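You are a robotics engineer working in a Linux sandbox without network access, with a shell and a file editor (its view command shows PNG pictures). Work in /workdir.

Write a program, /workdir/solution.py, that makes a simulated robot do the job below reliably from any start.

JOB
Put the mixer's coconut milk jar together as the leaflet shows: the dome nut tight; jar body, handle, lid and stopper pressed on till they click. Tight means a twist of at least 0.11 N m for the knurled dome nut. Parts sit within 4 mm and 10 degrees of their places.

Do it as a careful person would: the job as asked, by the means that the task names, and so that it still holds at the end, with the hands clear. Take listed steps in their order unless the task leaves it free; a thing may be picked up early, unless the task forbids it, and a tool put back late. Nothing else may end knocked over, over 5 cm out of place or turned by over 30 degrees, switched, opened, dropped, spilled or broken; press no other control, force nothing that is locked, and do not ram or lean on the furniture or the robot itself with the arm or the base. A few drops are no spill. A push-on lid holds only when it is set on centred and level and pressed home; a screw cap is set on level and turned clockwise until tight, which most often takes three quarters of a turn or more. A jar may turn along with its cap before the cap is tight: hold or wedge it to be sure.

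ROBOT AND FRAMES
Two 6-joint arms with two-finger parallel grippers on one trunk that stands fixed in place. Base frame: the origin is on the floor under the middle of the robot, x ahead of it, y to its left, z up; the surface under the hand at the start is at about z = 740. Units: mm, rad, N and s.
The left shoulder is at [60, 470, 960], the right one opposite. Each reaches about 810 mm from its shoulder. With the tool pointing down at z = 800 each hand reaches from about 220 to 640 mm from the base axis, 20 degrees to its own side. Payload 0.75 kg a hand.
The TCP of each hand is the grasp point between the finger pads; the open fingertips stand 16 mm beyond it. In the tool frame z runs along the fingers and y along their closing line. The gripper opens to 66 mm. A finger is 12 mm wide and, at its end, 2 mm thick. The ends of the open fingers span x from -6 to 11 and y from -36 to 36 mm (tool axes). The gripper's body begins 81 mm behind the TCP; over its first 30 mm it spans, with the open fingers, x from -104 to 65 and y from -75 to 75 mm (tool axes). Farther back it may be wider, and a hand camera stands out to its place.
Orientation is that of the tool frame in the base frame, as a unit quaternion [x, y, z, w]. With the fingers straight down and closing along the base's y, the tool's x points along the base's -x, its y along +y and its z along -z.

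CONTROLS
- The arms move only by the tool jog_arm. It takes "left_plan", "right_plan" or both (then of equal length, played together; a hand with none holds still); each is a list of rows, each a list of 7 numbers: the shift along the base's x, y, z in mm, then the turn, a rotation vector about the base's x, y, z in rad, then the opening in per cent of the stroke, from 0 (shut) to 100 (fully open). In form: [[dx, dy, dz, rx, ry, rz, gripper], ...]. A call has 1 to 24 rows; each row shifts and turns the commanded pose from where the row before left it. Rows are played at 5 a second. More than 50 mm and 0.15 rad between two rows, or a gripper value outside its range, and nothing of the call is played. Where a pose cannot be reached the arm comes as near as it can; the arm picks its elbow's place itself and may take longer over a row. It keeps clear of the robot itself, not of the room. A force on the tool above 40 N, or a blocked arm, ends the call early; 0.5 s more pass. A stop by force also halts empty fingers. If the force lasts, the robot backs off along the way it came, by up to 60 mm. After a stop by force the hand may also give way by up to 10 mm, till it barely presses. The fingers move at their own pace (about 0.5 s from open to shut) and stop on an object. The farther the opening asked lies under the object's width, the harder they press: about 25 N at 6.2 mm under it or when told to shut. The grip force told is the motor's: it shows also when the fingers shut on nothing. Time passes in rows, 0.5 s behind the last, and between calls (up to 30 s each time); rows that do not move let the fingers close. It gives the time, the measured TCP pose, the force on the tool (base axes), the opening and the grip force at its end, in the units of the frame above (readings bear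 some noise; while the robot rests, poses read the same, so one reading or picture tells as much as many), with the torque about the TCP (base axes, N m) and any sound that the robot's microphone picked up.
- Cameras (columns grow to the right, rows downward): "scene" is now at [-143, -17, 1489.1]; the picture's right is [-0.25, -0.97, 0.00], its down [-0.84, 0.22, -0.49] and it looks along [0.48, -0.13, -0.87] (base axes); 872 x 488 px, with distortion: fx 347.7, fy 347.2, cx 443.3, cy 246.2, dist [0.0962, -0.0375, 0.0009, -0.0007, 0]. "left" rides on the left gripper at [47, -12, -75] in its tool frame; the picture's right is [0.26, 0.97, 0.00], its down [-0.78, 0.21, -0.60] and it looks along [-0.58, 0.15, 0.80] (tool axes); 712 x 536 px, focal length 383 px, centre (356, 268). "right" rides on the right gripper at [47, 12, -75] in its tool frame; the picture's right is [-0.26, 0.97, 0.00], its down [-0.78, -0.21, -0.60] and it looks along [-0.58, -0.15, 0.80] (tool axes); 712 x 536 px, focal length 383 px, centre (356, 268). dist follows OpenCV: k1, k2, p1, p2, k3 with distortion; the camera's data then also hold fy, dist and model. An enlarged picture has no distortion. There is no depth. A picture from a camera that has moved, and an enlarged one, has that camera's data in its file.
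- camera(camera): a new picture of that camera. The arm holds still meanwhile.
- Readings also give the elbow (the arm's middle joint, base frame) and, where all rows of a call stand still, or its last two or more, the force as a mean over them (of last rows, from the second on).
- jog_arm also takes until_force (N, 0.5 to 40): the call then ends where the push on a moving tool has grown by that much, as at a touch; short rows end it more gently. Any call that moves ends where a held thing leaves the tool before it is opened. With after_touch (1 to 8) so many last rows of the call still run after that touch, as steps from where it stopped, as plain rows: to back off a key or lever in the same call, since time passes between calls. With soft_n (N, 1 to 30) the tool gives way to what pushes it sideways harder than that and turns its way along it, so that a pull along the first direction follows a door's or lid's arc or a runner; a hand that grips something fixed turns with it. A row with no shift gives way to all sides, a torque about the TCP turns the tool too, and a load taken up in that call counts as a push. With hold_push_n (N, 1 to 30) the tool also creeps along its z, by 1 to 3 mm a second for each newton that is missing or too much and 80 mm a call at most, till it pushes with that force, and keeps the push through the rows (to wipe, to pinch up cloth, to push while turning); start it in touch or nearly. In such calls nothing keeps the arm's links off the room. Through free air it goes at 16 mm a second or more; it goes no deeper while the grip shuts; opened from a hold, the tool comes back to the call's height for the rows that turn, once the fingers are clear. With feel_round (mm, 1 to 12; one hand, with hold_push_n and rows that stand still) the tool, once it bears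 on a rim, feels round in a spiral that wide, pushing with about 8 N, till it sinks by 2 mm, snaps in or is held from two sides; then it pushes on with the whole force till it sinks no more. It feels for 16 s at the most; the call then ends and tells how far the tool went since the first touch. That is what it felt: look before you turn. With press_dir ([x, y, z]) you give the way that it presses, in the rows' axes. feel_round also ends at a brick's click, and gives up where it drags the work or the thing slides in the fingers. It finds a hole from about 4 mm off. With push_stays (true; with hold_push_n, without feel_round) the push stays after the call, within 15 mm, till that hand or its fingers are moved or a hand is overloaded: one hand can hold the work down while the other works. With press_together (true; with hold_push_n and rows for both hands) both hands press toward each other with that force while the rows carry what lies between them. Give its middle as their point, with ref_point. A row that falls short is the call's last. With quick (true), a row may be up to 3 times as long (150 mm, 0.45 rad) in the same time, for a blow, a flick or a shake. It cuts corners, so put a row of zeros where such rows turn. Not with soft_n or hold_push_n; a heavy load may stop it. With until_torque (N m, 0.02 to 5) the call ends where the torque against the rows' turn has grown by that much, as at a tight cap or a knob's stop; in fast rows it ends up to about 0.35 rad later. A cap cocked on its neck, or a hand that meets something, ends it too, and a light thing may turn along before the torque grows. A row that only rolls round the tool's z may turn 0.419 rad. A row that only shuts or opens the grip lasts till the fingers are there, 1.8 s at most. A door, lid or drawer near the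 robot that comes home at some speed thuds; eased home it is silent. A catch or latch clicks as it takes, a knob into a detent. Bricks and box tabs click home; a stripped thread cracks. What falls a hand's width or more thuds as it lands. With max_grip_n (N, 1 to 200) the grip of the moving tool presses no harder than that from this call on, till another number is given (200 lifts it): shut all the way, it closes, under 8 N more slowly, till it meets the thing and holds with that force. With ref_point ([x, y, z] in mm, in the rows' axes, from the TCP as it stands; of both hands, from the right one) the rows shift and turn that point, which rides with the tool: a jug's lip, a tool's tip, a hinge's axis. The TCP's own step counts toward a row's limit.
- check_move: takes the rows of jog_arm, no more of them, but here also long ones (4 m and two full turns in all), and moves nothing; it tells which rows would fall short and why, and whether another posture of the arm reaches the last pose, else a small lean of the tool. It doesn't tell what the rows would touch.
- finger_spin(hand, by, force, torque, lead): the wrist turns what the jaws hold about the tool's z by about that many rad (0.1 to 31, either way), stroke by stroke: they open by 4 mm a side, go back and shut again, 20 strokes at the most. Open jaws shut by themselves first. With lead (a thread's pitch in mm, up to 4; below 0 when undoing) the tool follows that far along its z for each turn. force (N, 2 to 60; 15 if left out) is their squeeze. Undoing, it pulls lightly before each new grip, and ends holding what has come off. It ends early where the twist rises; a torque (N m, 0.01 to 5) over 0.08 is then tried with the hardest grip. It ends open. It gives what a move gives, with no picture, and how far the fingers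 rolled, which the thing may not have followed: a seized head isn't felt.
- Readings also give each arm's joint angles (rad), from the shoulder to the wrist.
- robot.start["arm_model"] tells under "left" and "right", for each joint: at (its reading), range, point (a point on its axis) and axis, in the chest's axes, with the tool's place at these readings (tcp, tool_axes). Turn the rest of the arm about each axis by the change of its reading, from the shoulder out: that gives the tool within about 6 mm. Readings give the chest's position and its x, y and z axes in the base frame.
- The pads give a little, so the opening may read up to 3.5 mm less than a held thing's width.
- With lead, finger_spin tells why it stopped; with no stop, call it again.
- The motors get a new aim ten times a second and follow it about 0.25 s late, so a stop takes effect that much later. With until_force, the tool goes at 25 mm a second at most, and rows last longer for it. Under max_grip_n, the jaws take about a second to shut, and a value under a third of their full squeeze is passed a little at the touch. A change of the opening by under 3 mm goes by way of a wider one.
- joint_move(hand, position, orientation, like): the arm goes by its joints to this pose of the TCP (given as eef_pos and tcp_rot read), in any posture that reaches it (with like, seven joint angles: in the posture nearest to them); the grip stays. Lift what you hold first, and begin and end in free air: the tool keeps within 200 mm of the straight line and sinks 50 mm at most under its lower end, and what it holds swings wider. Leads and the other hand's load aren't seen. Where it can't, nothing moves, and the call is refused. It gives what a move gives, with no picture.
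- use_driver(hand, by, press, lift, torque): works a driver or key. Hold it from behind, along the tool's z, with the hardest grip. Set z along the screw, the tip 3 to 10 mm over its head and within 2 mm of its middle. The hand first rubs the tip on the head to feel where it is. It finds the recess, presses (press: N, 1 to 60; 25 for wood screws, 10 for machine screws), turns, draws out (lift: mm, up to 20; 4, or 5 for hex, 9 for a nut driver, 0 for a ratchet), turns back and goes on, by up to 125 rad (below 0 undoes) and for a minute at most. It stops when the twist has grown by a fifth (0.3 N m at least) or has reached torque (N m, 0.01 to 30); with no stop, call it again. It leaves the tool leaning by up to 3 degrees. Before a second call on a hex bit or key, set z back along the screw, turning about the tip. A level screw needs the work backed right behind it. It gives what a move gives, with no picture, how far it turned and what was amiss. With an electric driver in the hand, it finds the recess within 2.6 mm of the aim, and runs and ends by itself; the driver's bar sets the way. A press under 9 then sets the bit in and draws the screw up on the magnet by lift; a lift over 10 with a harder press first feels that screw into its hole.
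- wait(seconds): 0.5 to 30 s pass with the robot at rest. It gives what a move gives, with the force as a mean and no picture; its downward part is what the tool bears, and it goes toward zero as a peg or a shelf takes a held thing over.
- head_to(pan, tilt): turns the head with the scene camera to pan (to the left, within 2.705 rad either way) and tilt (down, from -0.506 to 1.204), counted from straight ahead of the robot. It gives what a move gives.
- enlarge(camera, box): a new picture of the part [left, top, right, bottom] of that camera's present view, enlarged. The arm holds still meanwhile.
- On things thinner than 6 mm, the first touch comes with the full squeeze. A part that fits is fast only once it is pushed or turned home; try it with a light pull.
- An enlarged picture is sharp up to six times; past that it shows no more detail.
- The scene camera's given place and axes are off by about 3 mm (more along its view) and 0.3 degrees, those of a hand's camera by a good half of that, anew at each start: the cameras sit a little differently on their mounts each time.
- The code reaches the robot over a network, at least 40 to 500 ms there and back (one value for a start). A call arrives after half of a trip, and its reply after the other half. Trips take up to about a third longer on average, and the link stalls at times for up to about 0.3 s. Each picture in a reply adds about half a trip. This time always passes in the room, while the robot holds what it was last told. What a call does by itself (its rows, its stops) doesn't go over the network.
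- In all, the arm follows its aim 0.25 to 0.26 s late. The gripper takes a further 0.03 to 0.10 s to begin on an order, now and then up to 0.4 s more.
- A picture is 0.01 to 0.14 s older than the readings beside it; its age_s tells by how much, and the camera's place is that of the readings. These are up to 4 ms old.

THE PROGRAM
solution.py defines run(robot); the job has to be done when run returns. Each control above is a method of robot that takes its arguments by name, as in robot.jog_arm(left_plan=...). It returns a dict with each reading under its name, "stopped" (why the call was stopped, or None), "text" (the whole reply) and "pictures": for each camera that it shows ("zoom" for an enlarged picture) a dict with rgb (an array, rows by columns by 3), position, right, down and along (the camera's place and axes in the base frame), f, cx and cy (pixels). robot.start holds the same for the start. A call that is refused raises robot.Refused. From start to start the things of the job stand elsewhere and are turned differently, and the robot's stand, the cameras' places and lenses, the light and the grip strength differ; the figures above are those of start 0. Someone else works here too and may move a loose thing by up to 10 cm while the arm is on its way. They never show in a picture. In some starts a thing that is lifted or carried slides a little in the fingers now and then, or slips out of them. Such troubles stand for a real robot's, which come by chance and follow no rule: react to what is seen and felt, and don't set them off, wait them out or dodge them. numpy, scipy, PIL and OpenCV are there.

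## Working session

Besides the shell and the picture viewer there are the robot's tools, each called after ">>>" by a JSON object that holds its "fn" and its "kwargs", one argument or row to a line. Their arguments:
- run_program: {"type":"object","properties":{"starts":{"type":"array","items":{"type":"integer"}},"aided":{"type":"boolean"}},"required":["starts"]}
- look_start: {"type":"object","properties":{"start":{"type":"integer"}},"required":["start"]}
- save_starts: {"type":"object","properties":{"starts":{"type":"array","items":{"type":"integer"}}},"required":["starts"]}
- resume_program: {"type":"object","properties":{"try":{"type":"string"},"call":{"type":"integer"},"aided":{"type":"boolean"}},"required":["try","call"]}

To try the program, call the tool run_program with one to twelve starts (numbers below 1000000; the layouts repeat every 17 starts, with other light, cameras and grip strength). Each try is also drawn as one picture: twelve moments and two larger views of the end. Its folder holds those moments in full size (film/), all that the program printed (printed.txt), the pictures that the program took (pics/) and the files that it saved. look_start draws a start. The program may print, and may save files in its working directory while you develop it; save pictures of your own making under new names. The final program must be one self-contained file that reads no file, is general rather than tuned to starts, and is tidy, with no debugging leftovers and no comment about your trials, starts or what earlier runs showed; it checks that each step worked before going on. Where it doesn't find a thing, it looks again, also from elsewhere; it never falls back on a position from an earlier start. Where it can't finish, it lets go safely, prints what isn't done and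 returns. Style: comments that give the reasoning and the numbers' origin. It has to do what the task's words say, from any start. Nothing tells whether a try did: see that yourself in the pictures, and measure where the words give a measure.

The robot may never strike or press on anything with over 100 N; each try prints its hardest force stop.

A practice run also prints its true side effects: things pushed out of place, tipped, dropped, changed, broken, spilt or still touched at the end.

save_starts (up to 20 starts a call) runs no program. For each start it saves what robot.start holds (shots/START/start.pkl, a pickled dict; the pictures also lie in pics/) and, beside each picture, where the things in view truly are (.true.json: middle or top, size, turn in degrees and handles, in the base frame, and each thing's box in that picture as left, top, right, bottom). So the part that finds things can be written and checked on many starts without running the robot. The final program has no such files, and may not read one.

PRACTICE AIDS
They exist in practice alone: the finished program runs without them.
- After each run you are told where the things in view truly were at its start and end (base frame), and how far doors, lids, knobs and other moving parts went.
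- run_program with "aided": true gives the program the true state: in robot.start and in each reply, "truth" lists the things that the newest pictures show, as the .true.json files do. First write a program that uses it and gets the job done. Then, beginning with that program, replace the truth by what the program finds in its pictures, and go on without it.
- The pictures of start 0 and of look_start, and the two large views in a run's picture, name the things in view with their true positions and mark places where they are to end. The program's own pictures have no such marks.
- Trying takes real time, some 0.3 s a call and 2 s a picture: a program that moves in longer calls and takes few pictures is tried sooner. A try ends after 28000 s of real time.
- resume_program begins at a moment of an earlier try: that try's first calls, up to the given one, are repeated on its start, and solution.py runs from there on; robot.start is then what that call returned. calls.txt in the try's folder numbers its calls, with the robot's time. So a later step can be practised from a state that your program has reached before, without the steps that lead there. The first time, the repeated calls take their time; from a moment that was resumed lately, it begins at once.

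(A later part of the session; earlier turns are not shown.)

>>> {"fn": "run_program", "kwargs": {
  "starts": [68,69,70,71,72,73,74,75,76,77,79,80],
  "aided": true
}}

```text
start 68: the program ran to its end; ended at 1076 s after 782 calls; force stops 0; side effects: none; picture: runs/054_start68/film.png
truly, at the start (base frame, mm): jar foot middle [456.0, -72.0, 779.0], turned -103.0 degrees; black seal bush middle [328.0, -251.0, 763.0], turned -86.0 degrees; four-armed beater middle [338.0, -380.0, 763.0], turned -86.0 degrees; brass spacer middle [393.0, -246.0, 763.0], turned -86.0 degrees; two-armed beater middle [417.0, -375.0, 763.0], turned -86.0 degrees; red gasket middle [503.0, -367.0, 756.0], turned -108.0 degrees; filter sleeve middle [534.0, 298.0, 801.0], turned 103.0 degrees; knurled dome nut middle [282.0, -247.0, 762.0], turned -24.0 degrees; jar body middle [520.0, 153.0, 804.0], turned -97.0 degrees; jar handle middle [355.0, -30.0, 755.0], turned -164.0 degrees; milk jar lid middle [392.0, 292.0, 767.0], turned -97.0 degrees; white stopper middle [474.0, -250.0, 768.0], turned -171.0 degrees; jar parts board middle [458.0, 217.0, 788.0], turned -97.0 degrees; beater parts board middle [433.0, -318.0, 753.0], turned -86.0 degrees
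truly, at the end (base frame, mm): jar foot middle [416.0, -104.0, 779.0], turned 50.0 degrees; four-armed beater middle [416.0, -104.0, 787.0], turned 50.0 degrees; two-armed beater middle [416.0, -104.0, 803.0], turned 137.0 degrees; filter sleeve middle [416.0, -105.0, 819.0], turned -10.0 degrees; knurled dome nut middle [416.0, -104.0, 817.0], turned 153.0 degrees; jar body middle [409.0, -112.0, 831.0], turned -130.0 degrees; jar handle middle [358.0, -173.0, 835.0], turned -130.0 degrees; milk jar lid middle [416.0, -104.0, 890.0], turned 60.0 degrees; white stopper middle [416.0, -104.0, 911.0], turned -153.0 degrees; beater parts board middle [433.0, -319.0, 753.0], turned -86.0 degrees; jar parts board middle [458.0, 217.0, 788.0], turned -97.0 degrees; red tape gun middle [571.0, 619.0, 769.0], turned 0.0 degrees
bush four spac two- nut gask slee body hand injected drop of lid
lid stop The jar is put together.

start 69: the program ran to its end; ended at 1219 s after 903 calls; force stops 0; side effects: none; picture: runs/054_start69/film.png
truly, at the start (base frame, mm): jar foot middle [476.0, -47.0, 779.0], turned -91.0 degrees; black seal bush middle [338.0, -240.0, 763.0], turned -90.0 degrees; four-armed beater middle [338.0, -370.0, 763.0], turned -90.0 degrees; brass spacer middle [403.0, -240.0, 763.0], turned -90.0 degrees; two-armed beater middle [418.0, -370.0, 763.0], turned -90.0 degrees; red gasket middle [335.0, -142.0, 744.0], turned 79.0 degrees; filter sleeve middle [323.0, 110.0, 801.0], turned -59.0 degrees; knurled dome nut middle [582.0, -81.0, 750.0], turned 82.0 degrees; jar body middle [506.0, 353.0, 799.0], turned -157.0 degrees; jar handle middle [629.0, 197.0, 751.0], turned 90.0 degrees; milk jar lid middle [320.0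, 266.0, 767.0], turned 178.0 degrees; white stopper middle [479.0, -481.0, 755.0], turned 144.0 degrees; jar parts board middle [411.0, 179.0, 788.0], turned -93.0 degrees; beater parts board middle [438.0, -315.0, 753.0], turned -90.0 degrees
truly, at the end (base frame, mm): jar foot middle [405.0, -46.0, 779.0], turned 64.0 degrees; four-armed beater middle [404.0, -47.0, 787.0], turned 154.0 degrees; two-armed beater middle [405.0, -47.0, 803.0], turned 153.0 degrees; knurled dome nut middle [405.0, -46.0, 817.0], turned 18.0 degrees; jar body middle [396.0, -42.0, 831.0], turned 155.0 degrees; jar handle middle [324.0, -8.0, 835.0], turned 155.0 degrees; milk jar lid middle [405.0, -46.0, 890.0], turned 3.0 degrees; white stopper middle [405.0, -46.0, 911.0], turned 119.0 degrees; beater parts board middle [438.0, -315.0, 753.0], turned -90.0 degrees; red tape gun middle [572.0, 618.0, 769.0], turned 0.0 degrees; jar parts board middle [411.0, 179.0, 788.0], turned -93.0 degrees
truly, parts that move: brown carton right bottom flap turns from 90 (shut) to 0 (open) degrees: -0 at the start, -0 to -0 on the way, -0 at the end
bush four spac two- the nut slid in the fingers
nut the gasket is not in its seat
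gask slee body hand lid injected drop of stopper
there is no free way for the right arm
stop The jar is put together.

start 70: the program ran to its end; ended at 473 s after 352 calls; force stops 3, the hardest at 40 N; side effects: none; picture: runs/054_start70/film.png
truly, at the start (base frame, mm): jar foot middle [361.0, -80.0, 779.0], turned -106.0 degrees; black seal bush middle [309.0, -264.0, 763.0], turned -88.0 degrees; four-armed beater middle [314.0, -394.0, 763.0], turned -88.0 degrees; brass spacer middle [374.0, -262.0, 763.0], turned -88.0 degrees; two-armed beater middle [393.0, -391.0, 763.0], turned -88.0 degrees; red gasket middle [536.0, -416.0, 756.0], turned 146.0 degrees; filter sleeve middle [501.0, 348.0, 795.0], turned 135.0 degrees; knurled dome nut middle [470.0, -154.0, 752.0], turned -4.0 degrees; jar body middle [555.0, 109.0, 804.0], turned 116.0 degrees; jar handle middle [487.0, -2.0, 755.0], turned -22.0 degrees; milk jar lid middle [361.0, 208.0, 767.0], turned 98.0 degrees; white stopper middle [624.0, -102.0, 756.0], turned 77.0 degrees; jar parts board middle [438.0, 180.0, 788.0], turned -90.0 degrees; beater parts board middle [412.0, -335.0, 753.0], turned -88.0 degrees
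truly, at the end (base frame, mm): jar foot middle [331.0, -22.0, 779.0], turned -92.0 degrees; black seal bush middle [331.0, -22.0, 778.0], turned -114.0 degrees; four-armed beater middle [332.0, -22.0, 787.0], turned 0.0 degrees; brass spacer middle [332.0, -21.0, 795.0], turned -160.0 degrees; two-armed beater middle [309.0, -235.0, 776.0], turned -110.0 degrees; red gasket middle [433.0, -313.0, 763.0], turned 125.0 degrees; filter sleeve middle [501.0, 348.0, 795.0], turned 135.0 degrees; jar body middle [555.0, 109.0, 804.0], turned 116.0 degrees; jar handle middle [487.0, -2.0, 755.0], turned -22.0 degrees; milk jar lid middle [361.0, 208.0, 767.0], turned 98.0 degrees; white stopper middle [624.0, -102.0, 756.0], turned 77.0 degrees; jar parts board middle [438.0, 180.0, 788.0], turned -90.0 degrees; beater parts board middle [347.0, -189.0, 779.0], turned -111.0 degrees
injected drop of bush
the right arm was stopped: stopped in row 1 (right hand): the force on the tool passed its limit at 40 N (the readings are from after the stop); the commanded pose is now the measured one
the right arm was stopped: stopped in row 1 (right hand): the force on the tool passed its limit at 40 N (the readings are from after the stop); the commanded pose is now the measured one
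the right arm was stopped: stopped in row 1 (right hand): the force on the tool passed its limit at 40 N (the readings are from after the stop); the commanded pose is now the measured one
bush four the foot is not where it was
spac the two-armed beater is not where it was
the two-armed beater is not where it was
the two-armed beater is not where it was
EXC RuntimeError('dev abort')

start 71: the program ran to its end; ended at 1641 s after 852 calls; force stops 0; side effects: none; picture: runs/054_start71/film.png
truly, at the start (base frame, mm): jar foot middle [423.0, -125.0, 779.0], turned 1.0 degrees; black seal bush middle [407.0, -257.0, 763.0], turned -95.0 degrees; four-armed beater middle [395.0, -386.0, 763.0], turned -95.0 degrees; brass spacer middle [472.0, -263.0, 763.0], turned -95.0 degrees; two-armed beater middle [474.0, -394.0, 763.0], turned -95.0 degrees; red gasket middle [646.0, -438.0, 754.0], turned 23.0 degrees; filter sleeve middle [627.0, 240.0, 801.0], turned -24.0 degrees; knurled dome nut middle [547.0, -449.0, 762.0], turned -49.0 degrees; jar body middle [608.0, 77.0, 804.0], turned 155.0 degrees; jar handle middle [386.0, 9.0, 763.0], turned 100.0 degrees; milk jar lid middle [469.0, 264.0, 767.0], turned -97.0 degrees; white stopper middle [635.0, -64.0, 756.0], turned -132.0 degrees; beater parts board middle [500.0, -341.0, 753.0], turned -95.0 degrees; jar parts board middle [501.0, 144.0, 788.0], turned -88.0 degrees
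truly, at the end (base frame, mm): jar foot middle [382.0, -144.0, 779.0], turned -144.0 degrees; four-armed beater middle [382.0, -143.0, 787.0], turned 127.0 degrees; two-armed beater middle [382.0, -144.0, 803.0], turned -146.0 degrees; filter sleeve middle [383.0, -143.0, 819.0], turned -13.0 degrees; knurled dome nut middle [382.0, -144.0, 817.0], turned 153.0 degrees; jar body middle [376.0, -135.0, 831.0], turned 126.0 degrees; jar handle middle [329.0, -71.0, 835.0], turned 126.0 degrees; milk jar lid middle [382.0, -144.0, 890.0], turned -121.0 degrees; white stopper middle [382.0, -144.0, 911.0], turned -80.0 degrees; beater parts board middle [499.0, -342.0, 753.0], turned -95.0 degrees; red tape gun middle [622.0, 568.0, 769.0], turned 0.0 degrees
bush four spac two- injected drop of nut
nut gask slee injected drop of body
body hand lid stop The jar is put together.

start 72: the program ran to its end; ended at 265 s after 197 calls; force stops 0; side effects: none; picture: runs/054_start72/film.png
truly, at the start (base frame, mm): jar foot middle [443.0, -119.0, 779.0], turned 85.0 degrees; black seal bush middle [372.0, -305.0, 763.0], turned -86.0 degrees; four-armed beater middle [381.0, -434.0, 763.0], turned -86.0 degrees; brass spacer middle [436.0, -300.0, 763.0], turned -86.0 degrees; two-armed beater middle [461.0, -428.0, 763.0], turned -86.0 degrees; red gasket middle [636.0, -477.0, 752.0], turned 12.0 degrees; filter sleeve middle [613.0, 219.0, 801.0], turned -54.0 degrees; knurled dome nut middle [657.0, -339.0, 750.0], turned 83.0 degrees; jar body middle [591.0, 64.0, 804.0], turned -111.0 degrees; jar handle middle [554.0, -176.0, 755.0], turned 86.0 degrees; milk jar lid middle [458.0, 245.0, 767.0], turned 82.0 degrees; white stopper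 middle [656.0, -86.0, 756.0], turned -83.0 degrees; beater parts board middle [477.0, -372.0, 753.0], turned -86.0 degrees; jar parts board middle [470.0, 134.0, 788.0], turned -88.0 degrees
truly, at the end (base frame, mm): jar foot middle [373.0, -86.0, 779.0], turned 90.0 degrees; four-armed beater middle [373.0, -86.0, 787.0], turned -87.0 degrees; brass spacer middle [434.0, -243.0, 744.0], turned -81.0 degrees; two-armed beater middle [461.0, -429.0, 763.0], turned -86.0 degrees; red gasket middle [636.0, -477.0, 752.0], turned 12.0 degrees; filter sleeve middle [613.0, 219.0, 801.0], turned -54.0 degrees; knurled dome nut middle [657.0, -339.0, 750.0], turned 83.0 degrees; jar body middle [591.0, 64.0, 804.0], turned -111.0 degrees; jar handle middle [554.0, -176.0, 755.0], turned 86.0 degrees; milk jar lid middle [458.0, 245.0, 767.0], turned 82.0 degrees; white stopper middle [656.0, -86.0, 756.0], turned -83.0 degrees; beater parts board middle [476.0, -373.0, 753.0], turned -86.0 degrees; red tape gun middle [621.0, 569.0, 769.0], turned 0.0 degrees
bush four injected drop of spacer
the spacer is not where it was
the spacer is not where it was
the spacer is not where it was
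the spacer is not where it was
the spacer is not where it was
Giving up: too many setbacks
Not done: these parts are not fitted: spacer, two-armed beater, nut, gasket, sleeve, body, handle, lid, stopper

start 73: the program ran to its end; ended at 1271 s after 775 calls; force stops 0; side effects: none; picture: runs/054_start73/film.png
truly, at the start (base frame, mm): jar foot middle [420.0, -101.0, 779.0], turned 180.0 degrees; black seal bush middle [353.0, -263.0, 763.0], turned -86.0 degrees; four-armed beater middle [362.0, -392.0, 763.0], turned -86.0 degrees; brass spacer middle [418.0, -258.0, 763.0], turned -86.0 degrees; two-armed beater middle [442.0, -387.0, 763.0], turned -86.0 degrees; red gasket middle [527.0, -346.0, 756.0], turned -50.0 degrees; filter sleeve middle [611.0, 223.0, 789.0], turned 160.0 degrees; knurled dome nut middle [312.0, -159.0, 750.0], turned -25.0 degrees; jar body middle [489.0, 119.0, 804.0], turned -91.0 degrees; jar handle middle [576.0, 51.0, 762.0], turned -56.0 degrees; milk jar lid middle [365.0, 339.0, 763.0], turned -79.0 degrees; white stopper middle [617.0, -176.0, 756.0], turned -172.0 degrees; jar parts board middle [420.0, 176.0, 788.0], turned -91.0 degrees; beater parts board middle [458.0, -330.0, 753.0], turned -86.0 degrees
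truly, at the end (base frame, mm): jar foot middle [318.0, -40.0, 779.0], turned 35.0 degrees; four-armed beater middle [317.0, -40.0, 787.0], turned 127.0 degrees; two-armed beater middle [317.0, -41.0, 803.0], turned 124.0 degrees; filter sleeve middle [317.0, -40.0, 819.0], turned 108.0 degrees; knurled dome nut middle [318.0, -40.0, 817.0], turned 180.0 degrees; jar body middle [312.0, -32.0, 831.0], turned 125.0 degrees; jar handle middle [266.0, 33.0, 835.0], turned 125.0 degrees; milk jar lid middle [318.0, -40.0, 890.0], turned 41.0 degrees; white stopper middle [318.0, -40.0, 911.0], turned -128.0 degrees; beater parts board middle [457.0, -330.0, 753.0], turned -86.0 degrees; red tape gun middle [572.0, 618.0, 769.0], turned 0.0 degrees; jar parts board middle [420.0, 176.0, 788.0], turned -91.0 degrees
truly, parts that move: brown carton right bottom flap turns from 90 (shut) to 0 (open) degrees: -0 at the start, -0 to -0 on the way, -0 at the end
bush injected drop of four-armed beater
four spac two- nut gask slee body hand injected drop of lid
lid the stopper is not where it was
stop The jar is put together.

start 74: the program ran to its end; ended at 1384 s after 1012 calls; force stops 0; side effects: none; picture: runs/054_start74/film.png
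truly, at the start (base frame, mm): jar foot middle [354.0, -227.0, 779.0], turned -70.0 degrees; black seal bush middle [287.0, -470.0, 763.0], turned -69.0 degrees; four-armed beater middle [333.0, -592.0, 763.0], turned -69.0 degrees; brass spacer middle [347.0, -447.0, 763.0], turned -69.0 degrees; two-armed beater middle [408.0, -563.0, 763.0], turned -69.0 degrees; red gasket middle [536.0, -578.0, 756.0], turned -13.0 degrees; filter sleeve middle [529.0, 167.0, 796.0], turned -14.0 degrees; knurled dome nut middle [575.0, -277.0, 750.0], turned -139.0 degrees; jar body middle [492.0, -29.0, 804.0], turned -77.0 degrees; jar handle middle [334.0, -24.0, 763.0], turned -31.0 degrees; milk jar lid middle [369.0, 162.0, 767.0], turned 61.0 degrees; white stopper middle [555.0, -341.0, 755.0], turned 105.0 degrees; jar parts board middle [371.0, 44.0, 788.0], turned -93.0 degrees; beater parts board middle [407.0, -505.0, 753.0], turned -69.0 degrees
truly, at the end (base frame, mm): jar foot middle [318.0, -185.0, 779.0], turned 176.0 degrees; four-armed beater middle [318.0, -185.0, 787.0], turned 87.0 degrees; two-armed beater middle [318.0, -185.0, 803.0], turned -95.0 degrees; filter sleeve middle [318.0, -186.0, 819.0], turned 138.0 degrees; knurled dome nut middle [318.0, -185.0, 817.0], turned 13.0 degrees; jar body middle [319.0, -175.0, 831.0], turned 85.0 degrees; jar handle middle [325.0, -96.0, 835.0], turned 86.0 degrees; milk jar lid middle [318.0, -185.0, 890.0], turned 107.0 degrees; white stopper middle [318.0, -185.0, 911.0], turned 131.0 degrees; beater parts board middle [406.0, -505.0, 753.0], turned -69.0 degrees; red tape gun middle [522.0, 468.0, 769.0], turned 0.0 degrees; brown carton right bottom flap middle [407.0, 658.0, 744.0], turned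 to -0.0 degrees (shut 90.0, open 0.0); brown carton back bottom flap middle [403.0, 691.0, 751.0], turned to 0.0 degrees (shut 90.0, open 0.0); brown carton right wall middle [493.0, 658.0, 744.0], turned to 2.0 degrees (shut 90.0, open 0.0); brown carton back wall middle [493.0, 691.0, 751.0], turned to 178.0 degrees (shut 90.0, open 0.0)
truly, parts that move: brown carton right bottom flap turns from 90 (shut) to 0 (open) degrees: -0 at the start, -0 to -0 on the way, -0 at the end; brown carton back bottom flap turns from 90 (shut) to 0 (open) degrees: 0 at the start, 0 to 0 on the way, 0 at the end; brown carton right wall turns from 90 (shut) to 0 (open) degrees: 2 at the start, 2 to 2 on the way, 2 at the end; brown carton back wall turns from 90 (shut) to 0 (open) degrees: 178 at the start, 178 to 178 on the way, 178 at the end
the foot is not where it was
the right arm was stopped: stopped in row 1 (right hand): the held thing left the tool; the commanded pose is now the measured one
the foot is not where it was
bush four spac injected drop of two-armed beater
two- nut gask slee body injected drop of handle
hand the left arm was stopped: stopped in row 8 (left hand): the held thing left the tool; the commanded pose is now the measured one
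lid stop The jar is put together.

start 75: the program ran to its end; ended at 1520 s after 1015 calls; force stops 0; side effects: none; picture: runs/054_start75/film.png
truly, at the start (base frame, mm): jar foot middle [469.0, -154.0, 779.0], turned -78.0 degrees; black seal bush middle [288.0, -290.0, 763.0], turned -90.0 degrees; four-armed beater middle [288.0, -420.0, 763.0], turned -90.0 degrees; brass spacer middle [353.0, -290.0, 763.0], turned -90.0 degrees; two-armed beater middle [368.0, -420.0, 763.0], turned -90.0 degrees; red gasket middle [492.0, -373.0, 756.0], turned -175.0 degrees; filter sleeve middle [529.0, 289.0, 795.0], turned 100.0 degrees; knurled dome nut middle [573.0, -474.0, 750.0], turned 150.0 degrees; jar body middle [463.0, 40.0, 804.0], turned -111.0 degrees; jar handle middle [351.0, 28.0, 763.0], turned -174.0 degrees; milk jar lid middle [385.0, 242.0, 767.0], turned -76.0 degrees; white stopper middle [570.0, -263.0, 756.0], turned 157.0 degrees; jar parts board middle [380.0, 128.0, 788.0], turned -88.0 degrees; beater parts board middle [388.0, -365.0, 753.0], turned -90.0 degrees; jar leaflet middle [701.0, -112.0, 873.0], turned -92.0 degrees
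truly, at the end (base frame, mm): jar foot middle [322.0, -172.0, 779.0], turned 112.0 degrees; red gasket middle [322.0, -173.0, 774.0], turned 151.0 degrees; jar body middle [318.0, -162.0, 831.0], turned 112.0 degrees; jar handle middle [288.0, -89.0, 835.0], turned 113.0 degrees; milk jar lid middle [322.0, -172.0, 892.0], turned 57.0 degrees; white stopper middle [322.0, -172.0, 913.0], turned -107.0 degrees; beater parts board middle [388.0, -365.0, 753.0], turned -90.0 degrees; red tape gun middle [522.0, 568.0, 769.0], turned 0.0 degrees; brown carton right bottom flap middle [407.0, 758.0, 744.0], turned to -0.0 degrees (shut 90.0, open 0.0)
truly, parts that move: brown carton right bottom flap turns from 90 (shut) to 0 (open) degrees: -0 at the start, -0 to -0 on the way, -0 at the end; brown carton right wall turns from 90 (shut) to 0 (open) degrees: 2 at the start, 2 to 2 on the way, 2 at the end
bush four spac two- the nut is not where it was
the nut slid in the fingers
nut injected drop of gasket
gask slee body hand lid injected drop of stopper
stop The jar is put together.

start 76: the program ran to its end; ended at 467 s after 358 calls; force stops 0; side effects: none; picture: runs/054_start76/film.png
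truly, at the start (base frame, mm): jar foot middle [372.0, -122.0, 779.0], turned 171.0 degrees; black seal bush middle [321.0, -266.0, 763.0], turned -89.0 degrees; four-armed beater middle [324.0, -396.0, 763.0], turned -89.0 degrees; brass spacer middle [386.0, -265.0, 763.0], turned -89.0 degrees; two-armed beater middle [404.0, -395.0, 763.0], turned -89.0 degrees; red gasket middle [564.0, -288.0, 756.0], turned 166.0 degrees; filter sleeve middle [590.0, 282.0, 796.0], turned -92.0 degrees; knurled dome nut middle [550.0, -171.0, 750.0], turned -98.0 degrees; jar body middle [563.0, 150.0, 804.0], turned -16.0 degrees; jar handle middle [575.0, -65.0, 751.0], turned -76.0 degrees; milk jar lid middle [371.0, 224.0, 767.0], turned -93.0 degrees; white stopper middle [363.0, -489.0, 756.0], turned 54.0 degrees; jar parts board middle [443.0, 155.0, 788.0], turned -93.0 degrees; beater parts board middle [423.0, -339.0, 753.0], turned -89.0 degrees; jar leaflet middle [778.0, -64.0, 873.0], turned -92.0 degrees
truly, at the end (base frame, mm): jar foot middle [323.0, -44.0, 779.0], turned -179.0 degrees; black seal bush middle [323.0, -45.0, 778.0], turned -83.0 degrees; four-armed beater middle [323.0, -44.0, 787.0], turned -178.0 degrees; two-armed beater middle [323.0, -44.0, 803.0], turned -91.0 degrees; red gasket middle [564.0, -288.0, 756.0], turned 166.0 degrees; filter sleeve middle [590.0, 282.0, 796.0], turned -92.0 degrees; knurled dome nut middle [348.0, -187.0, 750.0], turned 141.0 degrees; jar body middle [563.0, 150.0, 804.0], turned -16.0 degrees; jar handle middle [575.0, -65.0, 751.0], turned -76.0 degrees; milk jar lid middle [371.0, 224.0, 767.0], turned -93.0 degrees; white stopper middle [363.0, -489.0, 756.0], turned 54.0 degrees; beater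 parts board middle [423.0, -339.0, 753.0], turned -89.0 degrees; red tape gun middle [572.0, 618.0, 769.0], turned 0.0 degrees
bush four spac two- the right arm was stopped: stopped in row 7 (right hand): the held thing left the tool; the commanded pose is now the measured one
the fingers missed the nut
the nut slid in the fingers
the right arm cannot reach that far
the right arm cannot reach that far
the right arm cannot reach that far
Giving up: too many setbacks
Not done: these parts are not fitted: nut, gasket, sleeve, body, handle, lid, stopper

start 77: the program ran to its end; ended at 1402 s after 992 calls; force stops 0; side effects: none; picture: runs/054_start77/film.png
truly, at the start (base frame, mm): jar foot middle [438.0, -65.0, 779.0], turned -90.0 degrees; black seal bush middle [300.0, -247.0, 763.0], turned -80.0 degrees; four-armed beater middle [322.0, -375.0, 763.0], turned -80.0 degrees; brass spacer middle [364.0, -236.0, 763.0], turned -80.0 degrees; two-armed beater middle [401.0, -362.0, 763.0], turned -80.0 degrees; red gasket middle [409.0, -450.0, 752.0], turned 10.0 degrees; filter sleeve middle [522.0, 273.0, 801.0], turned -27.0 degrees; knurled dome nut middle [537.0, -207.0, 762.0], turned 15.0 degrees; jar body middle [475.0, 86.0, 804.0], turned 3.0 degrees; jar handle middle [341.0, 212.0, 763.0], turned -176.0 degrees; milk jar lid middle [344.0, 331.0, 763.0], turned -168.0 degrees; white stopper middle [316.0, -185.0, 757.0], turned 19.0 degrees; jar parts board middle [420.0, 165.0, 788.0], turned -93.0 degrees; beater parts board middle [411.0, -304.0, 753.0], turned -80.0 degrees; jar leaflet middle [735.0, -77.0, 873.0], turned -97.0 degrees
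truly, at the end (base frame, mm): jar foot middle [352.0, -60.0, 779.0], turned -144.0 degrees; four-armed beater middle [352.0, -60.0, 787.0], turned -143.0 degrees; two-armed beater middle [352.0, -60.0, 803.0], turned -147.0 degrees; filter sleeve middle [352.0, -61.0, 819.0], turned 70.0 degrees; knurled dome nut middle [352.0, -60.0, 817.0], turned 105.0 degrees; jar body middle [344.0, -66.0, 831.0], turned -145.0 degrees; jar handle middle [279.0, -112.0, 835.0], turned -145.0 degrees; milk jar lid middle [352.0, -60.0, 890.0], turned 63.0 degrees; white stopper middle [349.0, -132.0, 755.0], turned -70.0 degrees; beater parts board middle [411.0, -305.0, 753.0], turned -80.0 degrees; jar parts board middle [421.0, 168.0, 788.0], turned -94.0 degrees; jar leaflet middle [735.0, -77.0, 873.0], turned -97.0 degrees; red tape gun middle [521.0, 619.0, 769.0], turned 0.0 degrees
truly, parts that move: brown carton right bottom flap turns from 90 (shut) to 0 (open) degrees: -0 at the start, -0 to -0 on the way, -0 at the end
bush four spac two- the foot is not where it was
the nut is not where it was
no hand has a way to bring the nut to its place
nut the gasket is not where it was
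gask injected drop of sleeve
slee body hand lid injected drop of stopper
no hand has a way to bring the stopper to its place
no hand has a way to bring the stopper to its place
EXC RuntimeError('dev abort')

start 79: the program ran to its end; ended at 178 s after 124 calls; force stops 0; side effects: none; picture: runs/054_start79/film.png
truly, at the start (base frame, mm): jar foot middle [468.0, -75.0, 779.0], turned -90.0 degrees; black seal bush middle [321.0, -303.0, 763.0], turned -80.0 degrees; four-armed beater middle [344.0, -431.0, 763.0], turned -80.0 degrees; brass spacer middle [385.0, -291.0, 763.0], turned -80.0 degrees; two-armed beater middle [423.0, -416.0, 763.0], turned -80.0 degrees; red gasket middle [573.0, -361.0, 756.0], turned 117.0 degrees; filter sleeve middle [491.0, 340.0, 796.0], turned -60.0 degrees; knurled dome nut middle [364.0, -102.0, 750.0], turned 147.0 degrees; jar body middle [569.0, 179.0, 804.0], turned -172.0 degrees; jar handle middle [425.0, 8.0, 753.0], turned 118.0 degrees; milk jar lid middle [353.0, 333.0, 764.0], turned -103.0 degrees; white stopper middle [608.0, -242.0, 755.0], turned -46.0 degrees; jar parts board middle [438.0, 180.0, 788.0], turned -90.0 degrees; beater parts board middle [433.0, -359.0, 753.0], turned -80.0 degrees
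truly, at the end (base frame, mm): jar foot middle [463.0, -139.0, 779.0], turned 165.0 degrees; black seal bush middle [365.0, -263.0, 756.0], turned -82.0 degrees; four-armed beater middle [344.0, -431.0, 763.0], turned -79.0 degrees; brass spacer middle [385.0, -291.0, 763.0], turned -79.0 degrees; two-armed beater middle [423.0, -417.0, 763.0], turned -79.0 degrees; red gasket middle [573.0, -361.0, 756.0], turned 118.0 degrees; filter sleeve middle [491.0, 340.0, 796.0], turned -60.0 degrees; knurled dome nut middle [364.0, -102.0, 750.0], turned 147.0 degrees; jar body middle [569.0, 179.0, 804.0], turned -172.0 degrees; jar handle middle [425.0, 8.0, 753.0], turned 118.0 degrees; milk jar lid middle [353.0, 333.0, 764.0], turned -103.0 degrees; white stopper middle [608.0, -242.0, 755.0], turned -46.0 degrees; beater parts board middle [433.0, -359.0, 753.0], turned -79.0 degrees; red tape gun middle [571.0, 619.0, 769.0], turned 0.0 degrees; jar parts board middle [438.0, 180.0, 788.0], turned -90.0 degrees
injected drop of bush
no hand has a way to bring the bush to its place
no hand has a way to bring the bush to its place
no hand has a way to bring the bush to its place
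no hand has a way to bring the bush to its place
no hand has a way to bring the bush to its place
Giving up: too many setbacks
Not done: these parts are not fitted: bush, four-armed beater, spacer, two-armed beater, nut, gasket, sleeve, body, handle, lid, stopper

start 80: the program ran to its end; ended at 1383 s after 809 calls; force stops 0; side effects: none; picture: runs/054_start80/film.png
truly, at the start (base frame, mm): jar foot middle [479.0, -115.0, 779.0], turned -93.0 degrees; black seal bush middle [354.0, -330.0, 763.0], turned -92.0 degrees; four-armed beater middle [349.0, -460.0, 763.0], turned -92.0 degrees; brass spacer middle [419.0, -332.0, 763.0], turned -92.0 degrees; two-armed beater middle [429.0, -463.0, 763.0], turned -92.0 degrees; red gasket middle [481.0, -561.0, 751.0], turned -90.0 degrees; filter sleeve middle [608.0, 250.0, 797.0], turned 176.0 degrees; knurled dome nut middle [349.0, -214.0, 750.0], turned -84.0 degrees; jar body middle [555.0, 81.0, 804.0], turned 20.0 degrees; jar handle middle [310.0, 167.0, 763.0], turned 14.0 degrees; milk jar lid middle [462.0, 335.0, 762.0], turned 77.0 degrees; white stopper middle [611.0, -70.0, 756.0], turned 99.0 degrees; jar parts board middle [439.0, 157.0, 788.0], turned -88.0 degrees; beater parts board middle [451.0, -409.0, 753.0], turned -92.0 degrees; jar leaflet middle [801.0, -172.0, 873.0], turned -86.0 degrees
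truly, at the end (base frame, mm): jar foot middle [326.0, -79.0, 779.0], turned -150.0 degrees; four-armed beater middle [327.0, -78.0, 787.0], turned -59.0 degrees; two-armed beater middle [326.0, -79.0, 803.0], turned 118.0 degrees; knurled dome nut middle [326.0, -79.0, 817.0], turned -147.0 degrees; jar body middle [332.0, -87.0, 831.0], turned -58.0 degrees; jar handle middle [374.0, -155.0, 835.0], turned -58.0 degrees; milk jar lid middle [327.0, -79.0, 892.0], turned -45.0 degrees; white stopper middle [327.0, -79.0, 913.0], turned -144.0 degrees; beater parts board middle [451.0, -409.0, 753.0], turned -92.0 degrees; red tape gun middle [572.0, 568.0, 769.0], turned 0.0 degrees; brown carton right bottom flap middle [457.0, 758.0, 744.0], turned to -0.0 degrees (shut 90.0, open 0.0); jar parts board middle [439.0, 157.0, 788.0], turned -88.0 degrees
truly, parts that move: brown carton right bottom flap turns from 90 (shut) to 0 (open) degrees: -0 at the start, -0 to -0 on the way, -0 at the end
bush four spac two- nut the gasket is not in its seat
gask slee body injected drop of handle
hand lid stop The jar is put together.
```

```bash
cd /workdir; ls runs | tail -15; cat dev/mk.sh; cat dev/einj.py; wc -l dev/s[0-9][0-9]_*.py
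```

```text
053_start77
053_start79
053_start80
054_start68
054_start69
054_start70
054_start71
054_start72
054_start73
054_start74
054_start75
054_start76
054_start77
054_start79
054_start80
#!/bin/bash
cd /workdir/dev; cat s[0-9][0-9]_*.py harness.py "$@" > ../solution.py; python3 -m py_compile ../solution.py
START=int(os.getcwd().split('start')[-1]); MAXSET[0]=7; RNG=np.random.default_rng(START)
TODO=list({68:['gasket!','lid'],69:['gasket!','stopper'],70:['bush','handle'],71:['nut','body'],72:['spacer','sleeve'],73:['four-armed beater','lid'],74:['two-armed beater','handle'],75:['gasket','stopper'],76:['nut','lid'],77:['sleeve','stopper'],79:['bush','body'],80:['gasket!','handle']}.get(START,[]))
@hook(Handler,'carry')
def _(o,H,m):
    if m.part.name not in TODO: return o(H,m)
    TODO.remove(m.part.name); arm=m.arm; arm.hold=m
    for other in H.arms:
        if other is not arm: H.park(other)
    path=plan_route(H.scene,arm,arm.joints_for(H.tool_for(arm,shifted(m.goal,EZ*m.drop))))
    k=int(min(max(len(path)-5,1),RNG.integers(4,11))); arm.follow(path[:k]); lg(' INJECT drop',where(m.part),'rows',k,len(path))
    arm.opening=m.width+14; arm.follow(path[k:k+3]); arm.follow(arm.swing(arm.q,raised(arm.side,arm.q,30))); arm.grip(0); lg(' after',tr(m.part.name))
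    raise Setback('injected drop of '+m.part.name)
@hook(Handler,'let_go')
def _(o,H,arm):
    if arm.hold.part.name=='gasket' and 'gasket!' in TODO and norm(H.offset(GASKET))<20:
        TODO.remove('gasket!'); out=unit((apply(arm.tool,PAD)-H.foot.pose[:3,3])*[1,1,0])
        arm.line(shifted(arm.tool,EZ*8),pace=5); arm.line(shifted(arm.tool,out*{68:3.5,69:5,80:9}[START]),pace=3); lg(' INJECT misrelease',H.offset(GASKET))
    o(H,arm)
def main(rb): job_run(rb)
   115 dev/s10_geom.py
   164 dev/s20_solids.py
    82 dev/s30_kin.py
   265 dev/s40_vision.py
   103 dev/s42_parts.py
   289 dev/s45_scene.py
   181 dev/s50_arm.py
    87 dev/s55_link.py
   399 dev/s60_plan.py
   328 dev/s70_work.py
   372 dev/s80_job.py
  2385 total
```

```bash
cd /workdir/dev; cat s70_work.py
```

```text
# ---------------------------------------------------------------------------
# Handling: look, take, carry, set down.
# ---------------------------------------------------------------------------
# The stretch of table on which the things may lie, and the head's pan and tilt that show it.
WORK_AREA = np.array([(x, y, z) for x in (200, 730) for y in (-700, 460) for z in (TABLE_Z, TABLE_Z + 120)])
HEAD_PAN, HEAD_TILT = -0.13, 0.85


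def swivel(camera, picture, shift):
    """Turn a camera so that what it should see moves by shift pixels."""
    camera.pose = camera.pose @ pose(R=rot(np.array([shift[1], -shift[0], 0]) / picture.f))


def place(things, poses):
    for thing, T in zip(things, poses):
        thing.pose = T


def ball(centre, radius):
    return centre + radius * np.vstack([np.eye(3), -np.eye(3)])


class Handler:
    def __init__(self, robot):
        self.link, self.scene = Link(robot), Scene()
        self.arms = self.link.arms
        self.link.turn_head(HEAD_PAN, HEAD_TILT)

    # ----- looking

    def holding(self):
        return any(arm.hold for arm in self.arms)

    def hands(self):
        return [thing for arm in self.arms for thing in arm.solids()]

    def align_head(self, picture):
        """The hands' pictures have the last word on where things are: fit the head's own place to them."""
        head, hiding = self.link.head, self.scene.known() + self.hands()
        fixed = [part for part in self.scene.known() if isinstance(part.carriers()[-1], Part) and part.name != "leaflet"]
        if fixed:
            swivel(head, picture, best_shift(picture, fixed, hiding, 0.012 * picture.f)[0])
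            fit([picture], fixed, hiding, {head: (head.pose, spread(4, 0.1))}, (8, 5, 3))

    def survey(self):
        """With both hands out of the way, find out from the head what lies where."""
        for arm in self.arms:
            self.park(arm)
        picture = self.link.mosaic(WORK_AREA, (3, 2))
        self.align_head(picture)
        self.scene.survey(picture)

    def look(self, arm, close=None, seek=None, head=False):
        """Fit the hand's pose and all things in view to its camera's picture; tells how well each agrees.

        close is a part to enlarge as well (with head, also from there); seek one that may be 14 mm off.
        """
        scene, camera = self.scene, arm.camera
        pictures = [self.link.picture(arm)]
        if close is not None:
            pictures.append(self.link.close_up(arm, close.centre() + 1.25 * (close.cloud() - close.centre())))
        wide, prior = pictures[0], arm.camera_prior()
        things, hiding = scene.known(), scene.known() + self.hands()
        variances = np.diag(prior[1])
        doubt = 2.2 * wide.f * np.sqrt(variances[3:].max() + variances[:3].max() / 200 ** 2)
        if doubt > 14:
            swivel(camera, wide, best_shift(wide, [t for t in things if camera not in t.carriers()], hiding, min(doubt, 60))[0])
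        counts = np.bincount(Edges(wide, things, hiding).owner, minlength=len(things))
        if head:
            pictures.append(self.link.close_up(None, ball(close.centre(), close.radius + 30)))
            self.align_head(pictures[-1])
            counts += np.bincount(Edges(pictures[-1], things, hiding).owner, minlength=len(things))
        things = [thing for thing, count in zip(things, counts) if count > 3 or thing is seek]
        priors = {c: (c.pose, c.spread) for thing in things for c in thing.carriers() if isinstance(c, Part)}
        priors[camera] = prior
        shares, spreads = fit([wide], things, hiding, priors, (30, 20, 12, 7, 4, 3) if doubt > 14 else (14, 8, 4, 3))
        if seek is not None:
            middle = seek.centre()
            shift, _ = best_shift(wide, scene.group(seek), hiding, 14 * wide.f / norm(middle - camera.pose[:3, 3]))
            found = shifted(seek.world(), wide.point_at(wide.pixel_of(middle) + shift, middle[2]) - middle)
            self.reconsider(seek, [seek.pose @ inv(seek.world()) @ found], pictures, 0.03)
            priors[seek] = (seek.pose, seek.spread)
        starts = [camera.pose]
        if head:
            priors[self.link.head] = (self.link.head.pose, spread(2, 0.05))
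            starts += self.sight_hand(arm, pictures[-1], spreads[camera] + 0.2 * prior[1]) if arm.hold else []
        if seek is not None or close is not None:
            before, results = [thing.pose for thing in priors], []
            for start in starts:
                place(priors, before)
                camera.pose = start
                shares, spreads = fit(pictures, things, hiding, priors, (16, 10, 6, 4, 3) if head else (8, 5, 3))
                results.append((overall(shares), shares, spreads, [thing.pose for thing in priors]))
            _, shares, spreads, poses = max(results, key=lambda result: result[0])
            place(priors, poses)
        arm.learn(prior, spreads[camera])
        self.pictures = pictures
        return shares

    def sight_hand(self, arm, picture, covariance):
        """A large part in hand hides much from the hand's camera. Lists that camera's pose as the head has it, if that is far off."""
        things, hiding = arm.fingers + [arm.hold.part], self.scene.known() + self.hands()
        pad, head = apply(arm.tool, PAD), picture.camera.pose
        scale = picture.f / norm(pad - head[:3, 3])
        (_, near_merit), (shift, merit) = (best_shift(picture, things, hiding, reach * scale) for reach in (2, 18))
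        H = head[:3, :2].T @ lever(pad - arm.camera.pose[:3, 3])[:3]
        step = covariance @ H.T @ np.linalg.solve(H @ covariance @ H.T, shift / scale)
        return [moved(arm.camera.pose, step)] if merit > 1.2 * near_merit else []

    def reconsider(self, part, starts, pictures, lead=0.12):
        """Fit a part from its pose and from some others; tells whether one of those agreed better by lead, and was taken."""
        results = []
        for part.pose in [part.pose] + starts:
            shares, _ = fit(pictures, self.scene.group(part), self.scene.known() + self.hands(),
                            {part: (part.pose, part.spread)}, (14, 8, 4, 3))
            results.append((overall(shares) + lead * (not results), part.pose))
        part.pose = max(results, key=lambda result: result[0])[1]
        return part.pose is not results[0][1]

    @staticmethod
    def expect(shares, part):
        """Raise a setback if enough of a part should show, and does not."""
        share, count = shares.get(part, (1, 0))
        if count > 12 and share < 0.7 * part.least_share:
            raise Setback("the %s is not where it was" % part.name)

    def colours(self, picture, wide, without):
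        colours = Colours(picture, wide)
        for thing in self.scene.known() + self.hands():
            if without not in thing.carriers():
                colours.explain(thing)
        return colours

    def view(self, target, distance, without=()):
        """Bring an empty hand's camera to bear on a point; gives that arm."""
        arm, q = viewpoint(self.scene, [arm for arm in self.arms if arm.hold is None], target, distance, without)
        arm.opening = STROKE
        self.travel(arm, q)
        self.look(arm)
        return arm

    def inspect(self, part):
        """From the head alone it is hard to tell how a part lies: judge that anew, from close by as well. Gives the arm that looked."""
        if part.pose is None:
            self.hunt(part)
        spot = part.centre()
        arm = self.view(spot, 165 + part.radius, self.scene.group(part))
        around = ball(spot, 1.2 * part.radius + 18)
        wide, near, far = self.link.picture(arm), self.link.close_up(arm, around), self.link.close_up(None, around)
        self.align_head(far)
        self.scene.search(part, self.colours(near, wide, part), far, self.hands())
        if part.pose is None:
            part.refuted.append(spot)
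            raise Setback("the %s is not where it was" % part.name)
        part.refuted = []
        return arm

    def hunt(self, part):
        """The head cannot see a part: look for it with the hands' cameras, all over the table."""
        for y, x in ((y, x) for y in (-120, 80, -320, 260, -520) for x in (540, 340)):
            try:
                wide = self.link.picture(self.view(np.array([x, y, TABLE_Z]), 330))
            except Setback:
                continue
            self.scene.search(part, self.colours(wide, None, part), hands=self.hands())
            if part.pose is not None:
                return
        part.refuted = []
        raise Setback("the %s is nowhere to be seen" % part.name)

    # ----- moving

    def park(self, arm):
        """Take a hand out of the other's way and out of the head camera's view."""
        goal = inverse(arm.side, pose([340, -490 * arm.side - 30, 1060], TOOL_DOWN))
        if np.abs(arm.q - goal)[:3].max() > 0.1:
            arm.follow(plan_route(self.scene, arm, goal))

    def travel(self, arm, goal):
        for other in self.arms:
            if other is not arm:
                self.park(other)
        arm.follow(plan_route(self.scene, arm, goal))

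    @staticmethod
    def aim(arm, goal, point, tolerance):
        """Bring a point of the tool frame to within tolerance mm of its place, seen from above."""
        for _ in range(4):
            here = apply(arm.tool, point)
            miss, turn = apply(goal, point) - here, rotvec(inv(arm.tool) @ goal)
            if norm(miss[:2]) > 3.5 or abs(miss[2]) > 2.5 or norm(turn[:2]) > 2.5 * DEG:
                arm.line(goal)
            elif norm(miss[:2]) > tolerance or abs(turn[2]) > 1.5 * DEG:
                arm.nudge(here, miss, turn[2])
            else:
                break

    def take(self, move):
        """Take a part from where it lies, or from the other hand."""
        arm, part = move.arm, move.part
        giver = next((other for other in self.arms if other.hold), None)

        def above(height):
            return backed(part.world() @ move.grip, height)

        arm.opening = move.opening
        if giver:
            self.check_hold(giver)
            # Each hand's pose has an error of its own.
            part.spread = spread(5, 4)
            arm.follow(plan_route(self.scene, arm, arm.joints_for(above(85))))
        else:
            part.pose = move.start
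            self.travel(arm, facing(arm.side, raised(arm.side, arm.joints_for(above(40)), 70), part.centre()))
        self.expect(self.look(arm, close=part, seek=part), part)
        arm.line(above(30))
        self.expect(self.look(arm), part)
        self.aim(arm, above(30), PAD, 1.5)
        arm.line(above(0), pace=12)
        self.expect(self.look(arm), part)
        self.aim(arm, above(0), PAD, 0.8)
        arm.grip(0)
        # The pads give, and the body's flaring wall reads wider than it is.
        if not max(move.width - 4, 0.7) < arm.width < move.width + 5:
            arm.grip(move.opening)
            self.back_off(arm)
            raise Setback("the fingers missed the " + part.name)
        taken_from, pad = part.world(), apply(inv(arm.mount), PAD)
        part.ride_with(arm.camera)
        # It may slide a little in the pads, and swivel about them.
        from_pad, gripped = lever(part.pose[:3, 3] - pad), part.pose
        part.spread, arm.hold = from_pad @ spread(1.5, 2.5) @ from_pad.T, move
        if giver:
            giver.hold = None
            giver.grip(giver.width + 18)
            giver.line(backed(giver.tool, 70), pace=15)
        else:
            arm.line(shifted(arm.tool, EZ * move.lift), pace=15)
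        self.check_hold(arm)
        # A part that has lost a third of its bite would not stay in the fingers on the way.
        if not giver and arm.mount[2, :3] @ (apply(part.pose @ inv(gripped), pad) - pad) > 5.5:
            arm.line(self.tool_for(arm, taken_from), pace=6, free=False)
            self.let_go(arm)
            raise Setback("the %s slid in the fingers" % part.name)

    def check_hold(self, arm):
        """Measure how a part sits in the fingers; if it has slid, try its likely new places."""
        part = arm.hold.part
        # The hand's own camera sees too little of these to tell their tilt, and they hide from it what is below.
        before, head = part.pose, part.name in ("sleeve", "body", "handle", "lid")
        shares = self.look(arm, close=part, head=head)
        if shares.get(part, (0, 0))[0] < part.least_share + 0.2:
            pad = inv(arm.mount) @ pose(PAD)
            slides = [pose((x, 0, z), rot(EY * turn * DEG)) for x in (-5, 0, 5) for z in (-5, 0, 5) for turn in (-12, 0, 12)]
            slides += [pose(R=rot(heading(way) * 6 * DEG)) for way in np.arange(6) * 60 * DEG]
            if self.reconsider(part, [pad @ slide @ inv(pad) @ before for slide in slides], self.pictures[::2], 0.07):
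                shares = self.look(arm, close=part, head=head)
        self.expect(shares, part)
        return shares

    @staticmethod
    def tool_for(arm, goal):
        """The tool pose that puts the held part at the goal pose."""
        return goal @ inv(arm.hold.part.world()) @ arm.tool

    def let_go(self, arm):
        """Ease off any push, open the fingers a little and draw them back."""
        move = arm.hold
        arm.follow([arm.q], free=False)
        move.part.ride_with(None)
        arm.hold = None
        arm.grip(move.release)
        self.back_off(arm)

    @staticmethod
    def back_off(arm):
        arm.line(backed(arm.tool, 30), pace=15)
        arm.follow(arm.swing(arm.q, raised(arm.side, arm.q, 40)))

    def carry(self, move):
        move.arm.hold = move
        self.travel(move.arm, move.arm.joints_for(self.tool_for(move.arm, shifted(move.goal, EZ * move.drop))))

    def empty_hands(self):
        for arm in self.arms:
            if arm.hold is not None:
                self.carry(Planner(self.scene, self.arms, arm.hold.part).way_down())
                self.set_down(arm.hold)

    def set_down(self, move):
        arm, part = move.arm, move.part
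        self.check_hold(arm)
        arm.line(self.tool_for(arm, shifted(move.goal, -EZ * 1.5)), pace=6, free=False)
        self.let_go(arm)
        self.scene.settle(part, arm.camera.pose[:3, 3])

    def fetch(self, part, goals, goal_costs=0.0, fitting=True, seen=False):
        """Get a part in hand and over one of the goals, setting it down for a new grip where need be; gives the last Move."""
        for _ in range(7):
            if not (seen or self.holding() or self.scene.is_pegged(part)):
                self.inspect(part)
            moves, seen = Planner(self.scene, self.arms, part).plan(goals(), goal_costs, fitting)[0], False
            for move in moves:
                if move.arm.hold is None:
                    self.take(move)
                self.carry(move)
                if move.final:
                    return move
                if not move.in_air:
                    self.set_down(move)
                    break
        raise Setback("the %s will not lie so that a hand can take it" % part.name)

    def recover(self):
        """After a setback: get the hands clear, then see anew what lies where."""
        for arm in self.arms:
            if arm.hold is not None and arm.width < max(arm.hold.width - 6, 0.7):
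                arm.hold.part.pose = arm.hold.part.rides_with = arm.hold = None
            if arm.hold is not None:
                part = arm.hold.part
                rise = Room(self.scene, self.scene.group(part)).rise_to_clear(part.cloud()) + 15
                if rise > 5:
                    arm.line(shifted(arm.tool, EZ * rise), pace=10)
            elif min(Room(self.scene).clearance(arm.tool, hand_shape(arm.width))) < 18:
                if arm.opening < arm.width - 1:
                    arm.grip(min(arm.width + 12, STROKE))
                self.back_off(arm)
        self.survey()
```

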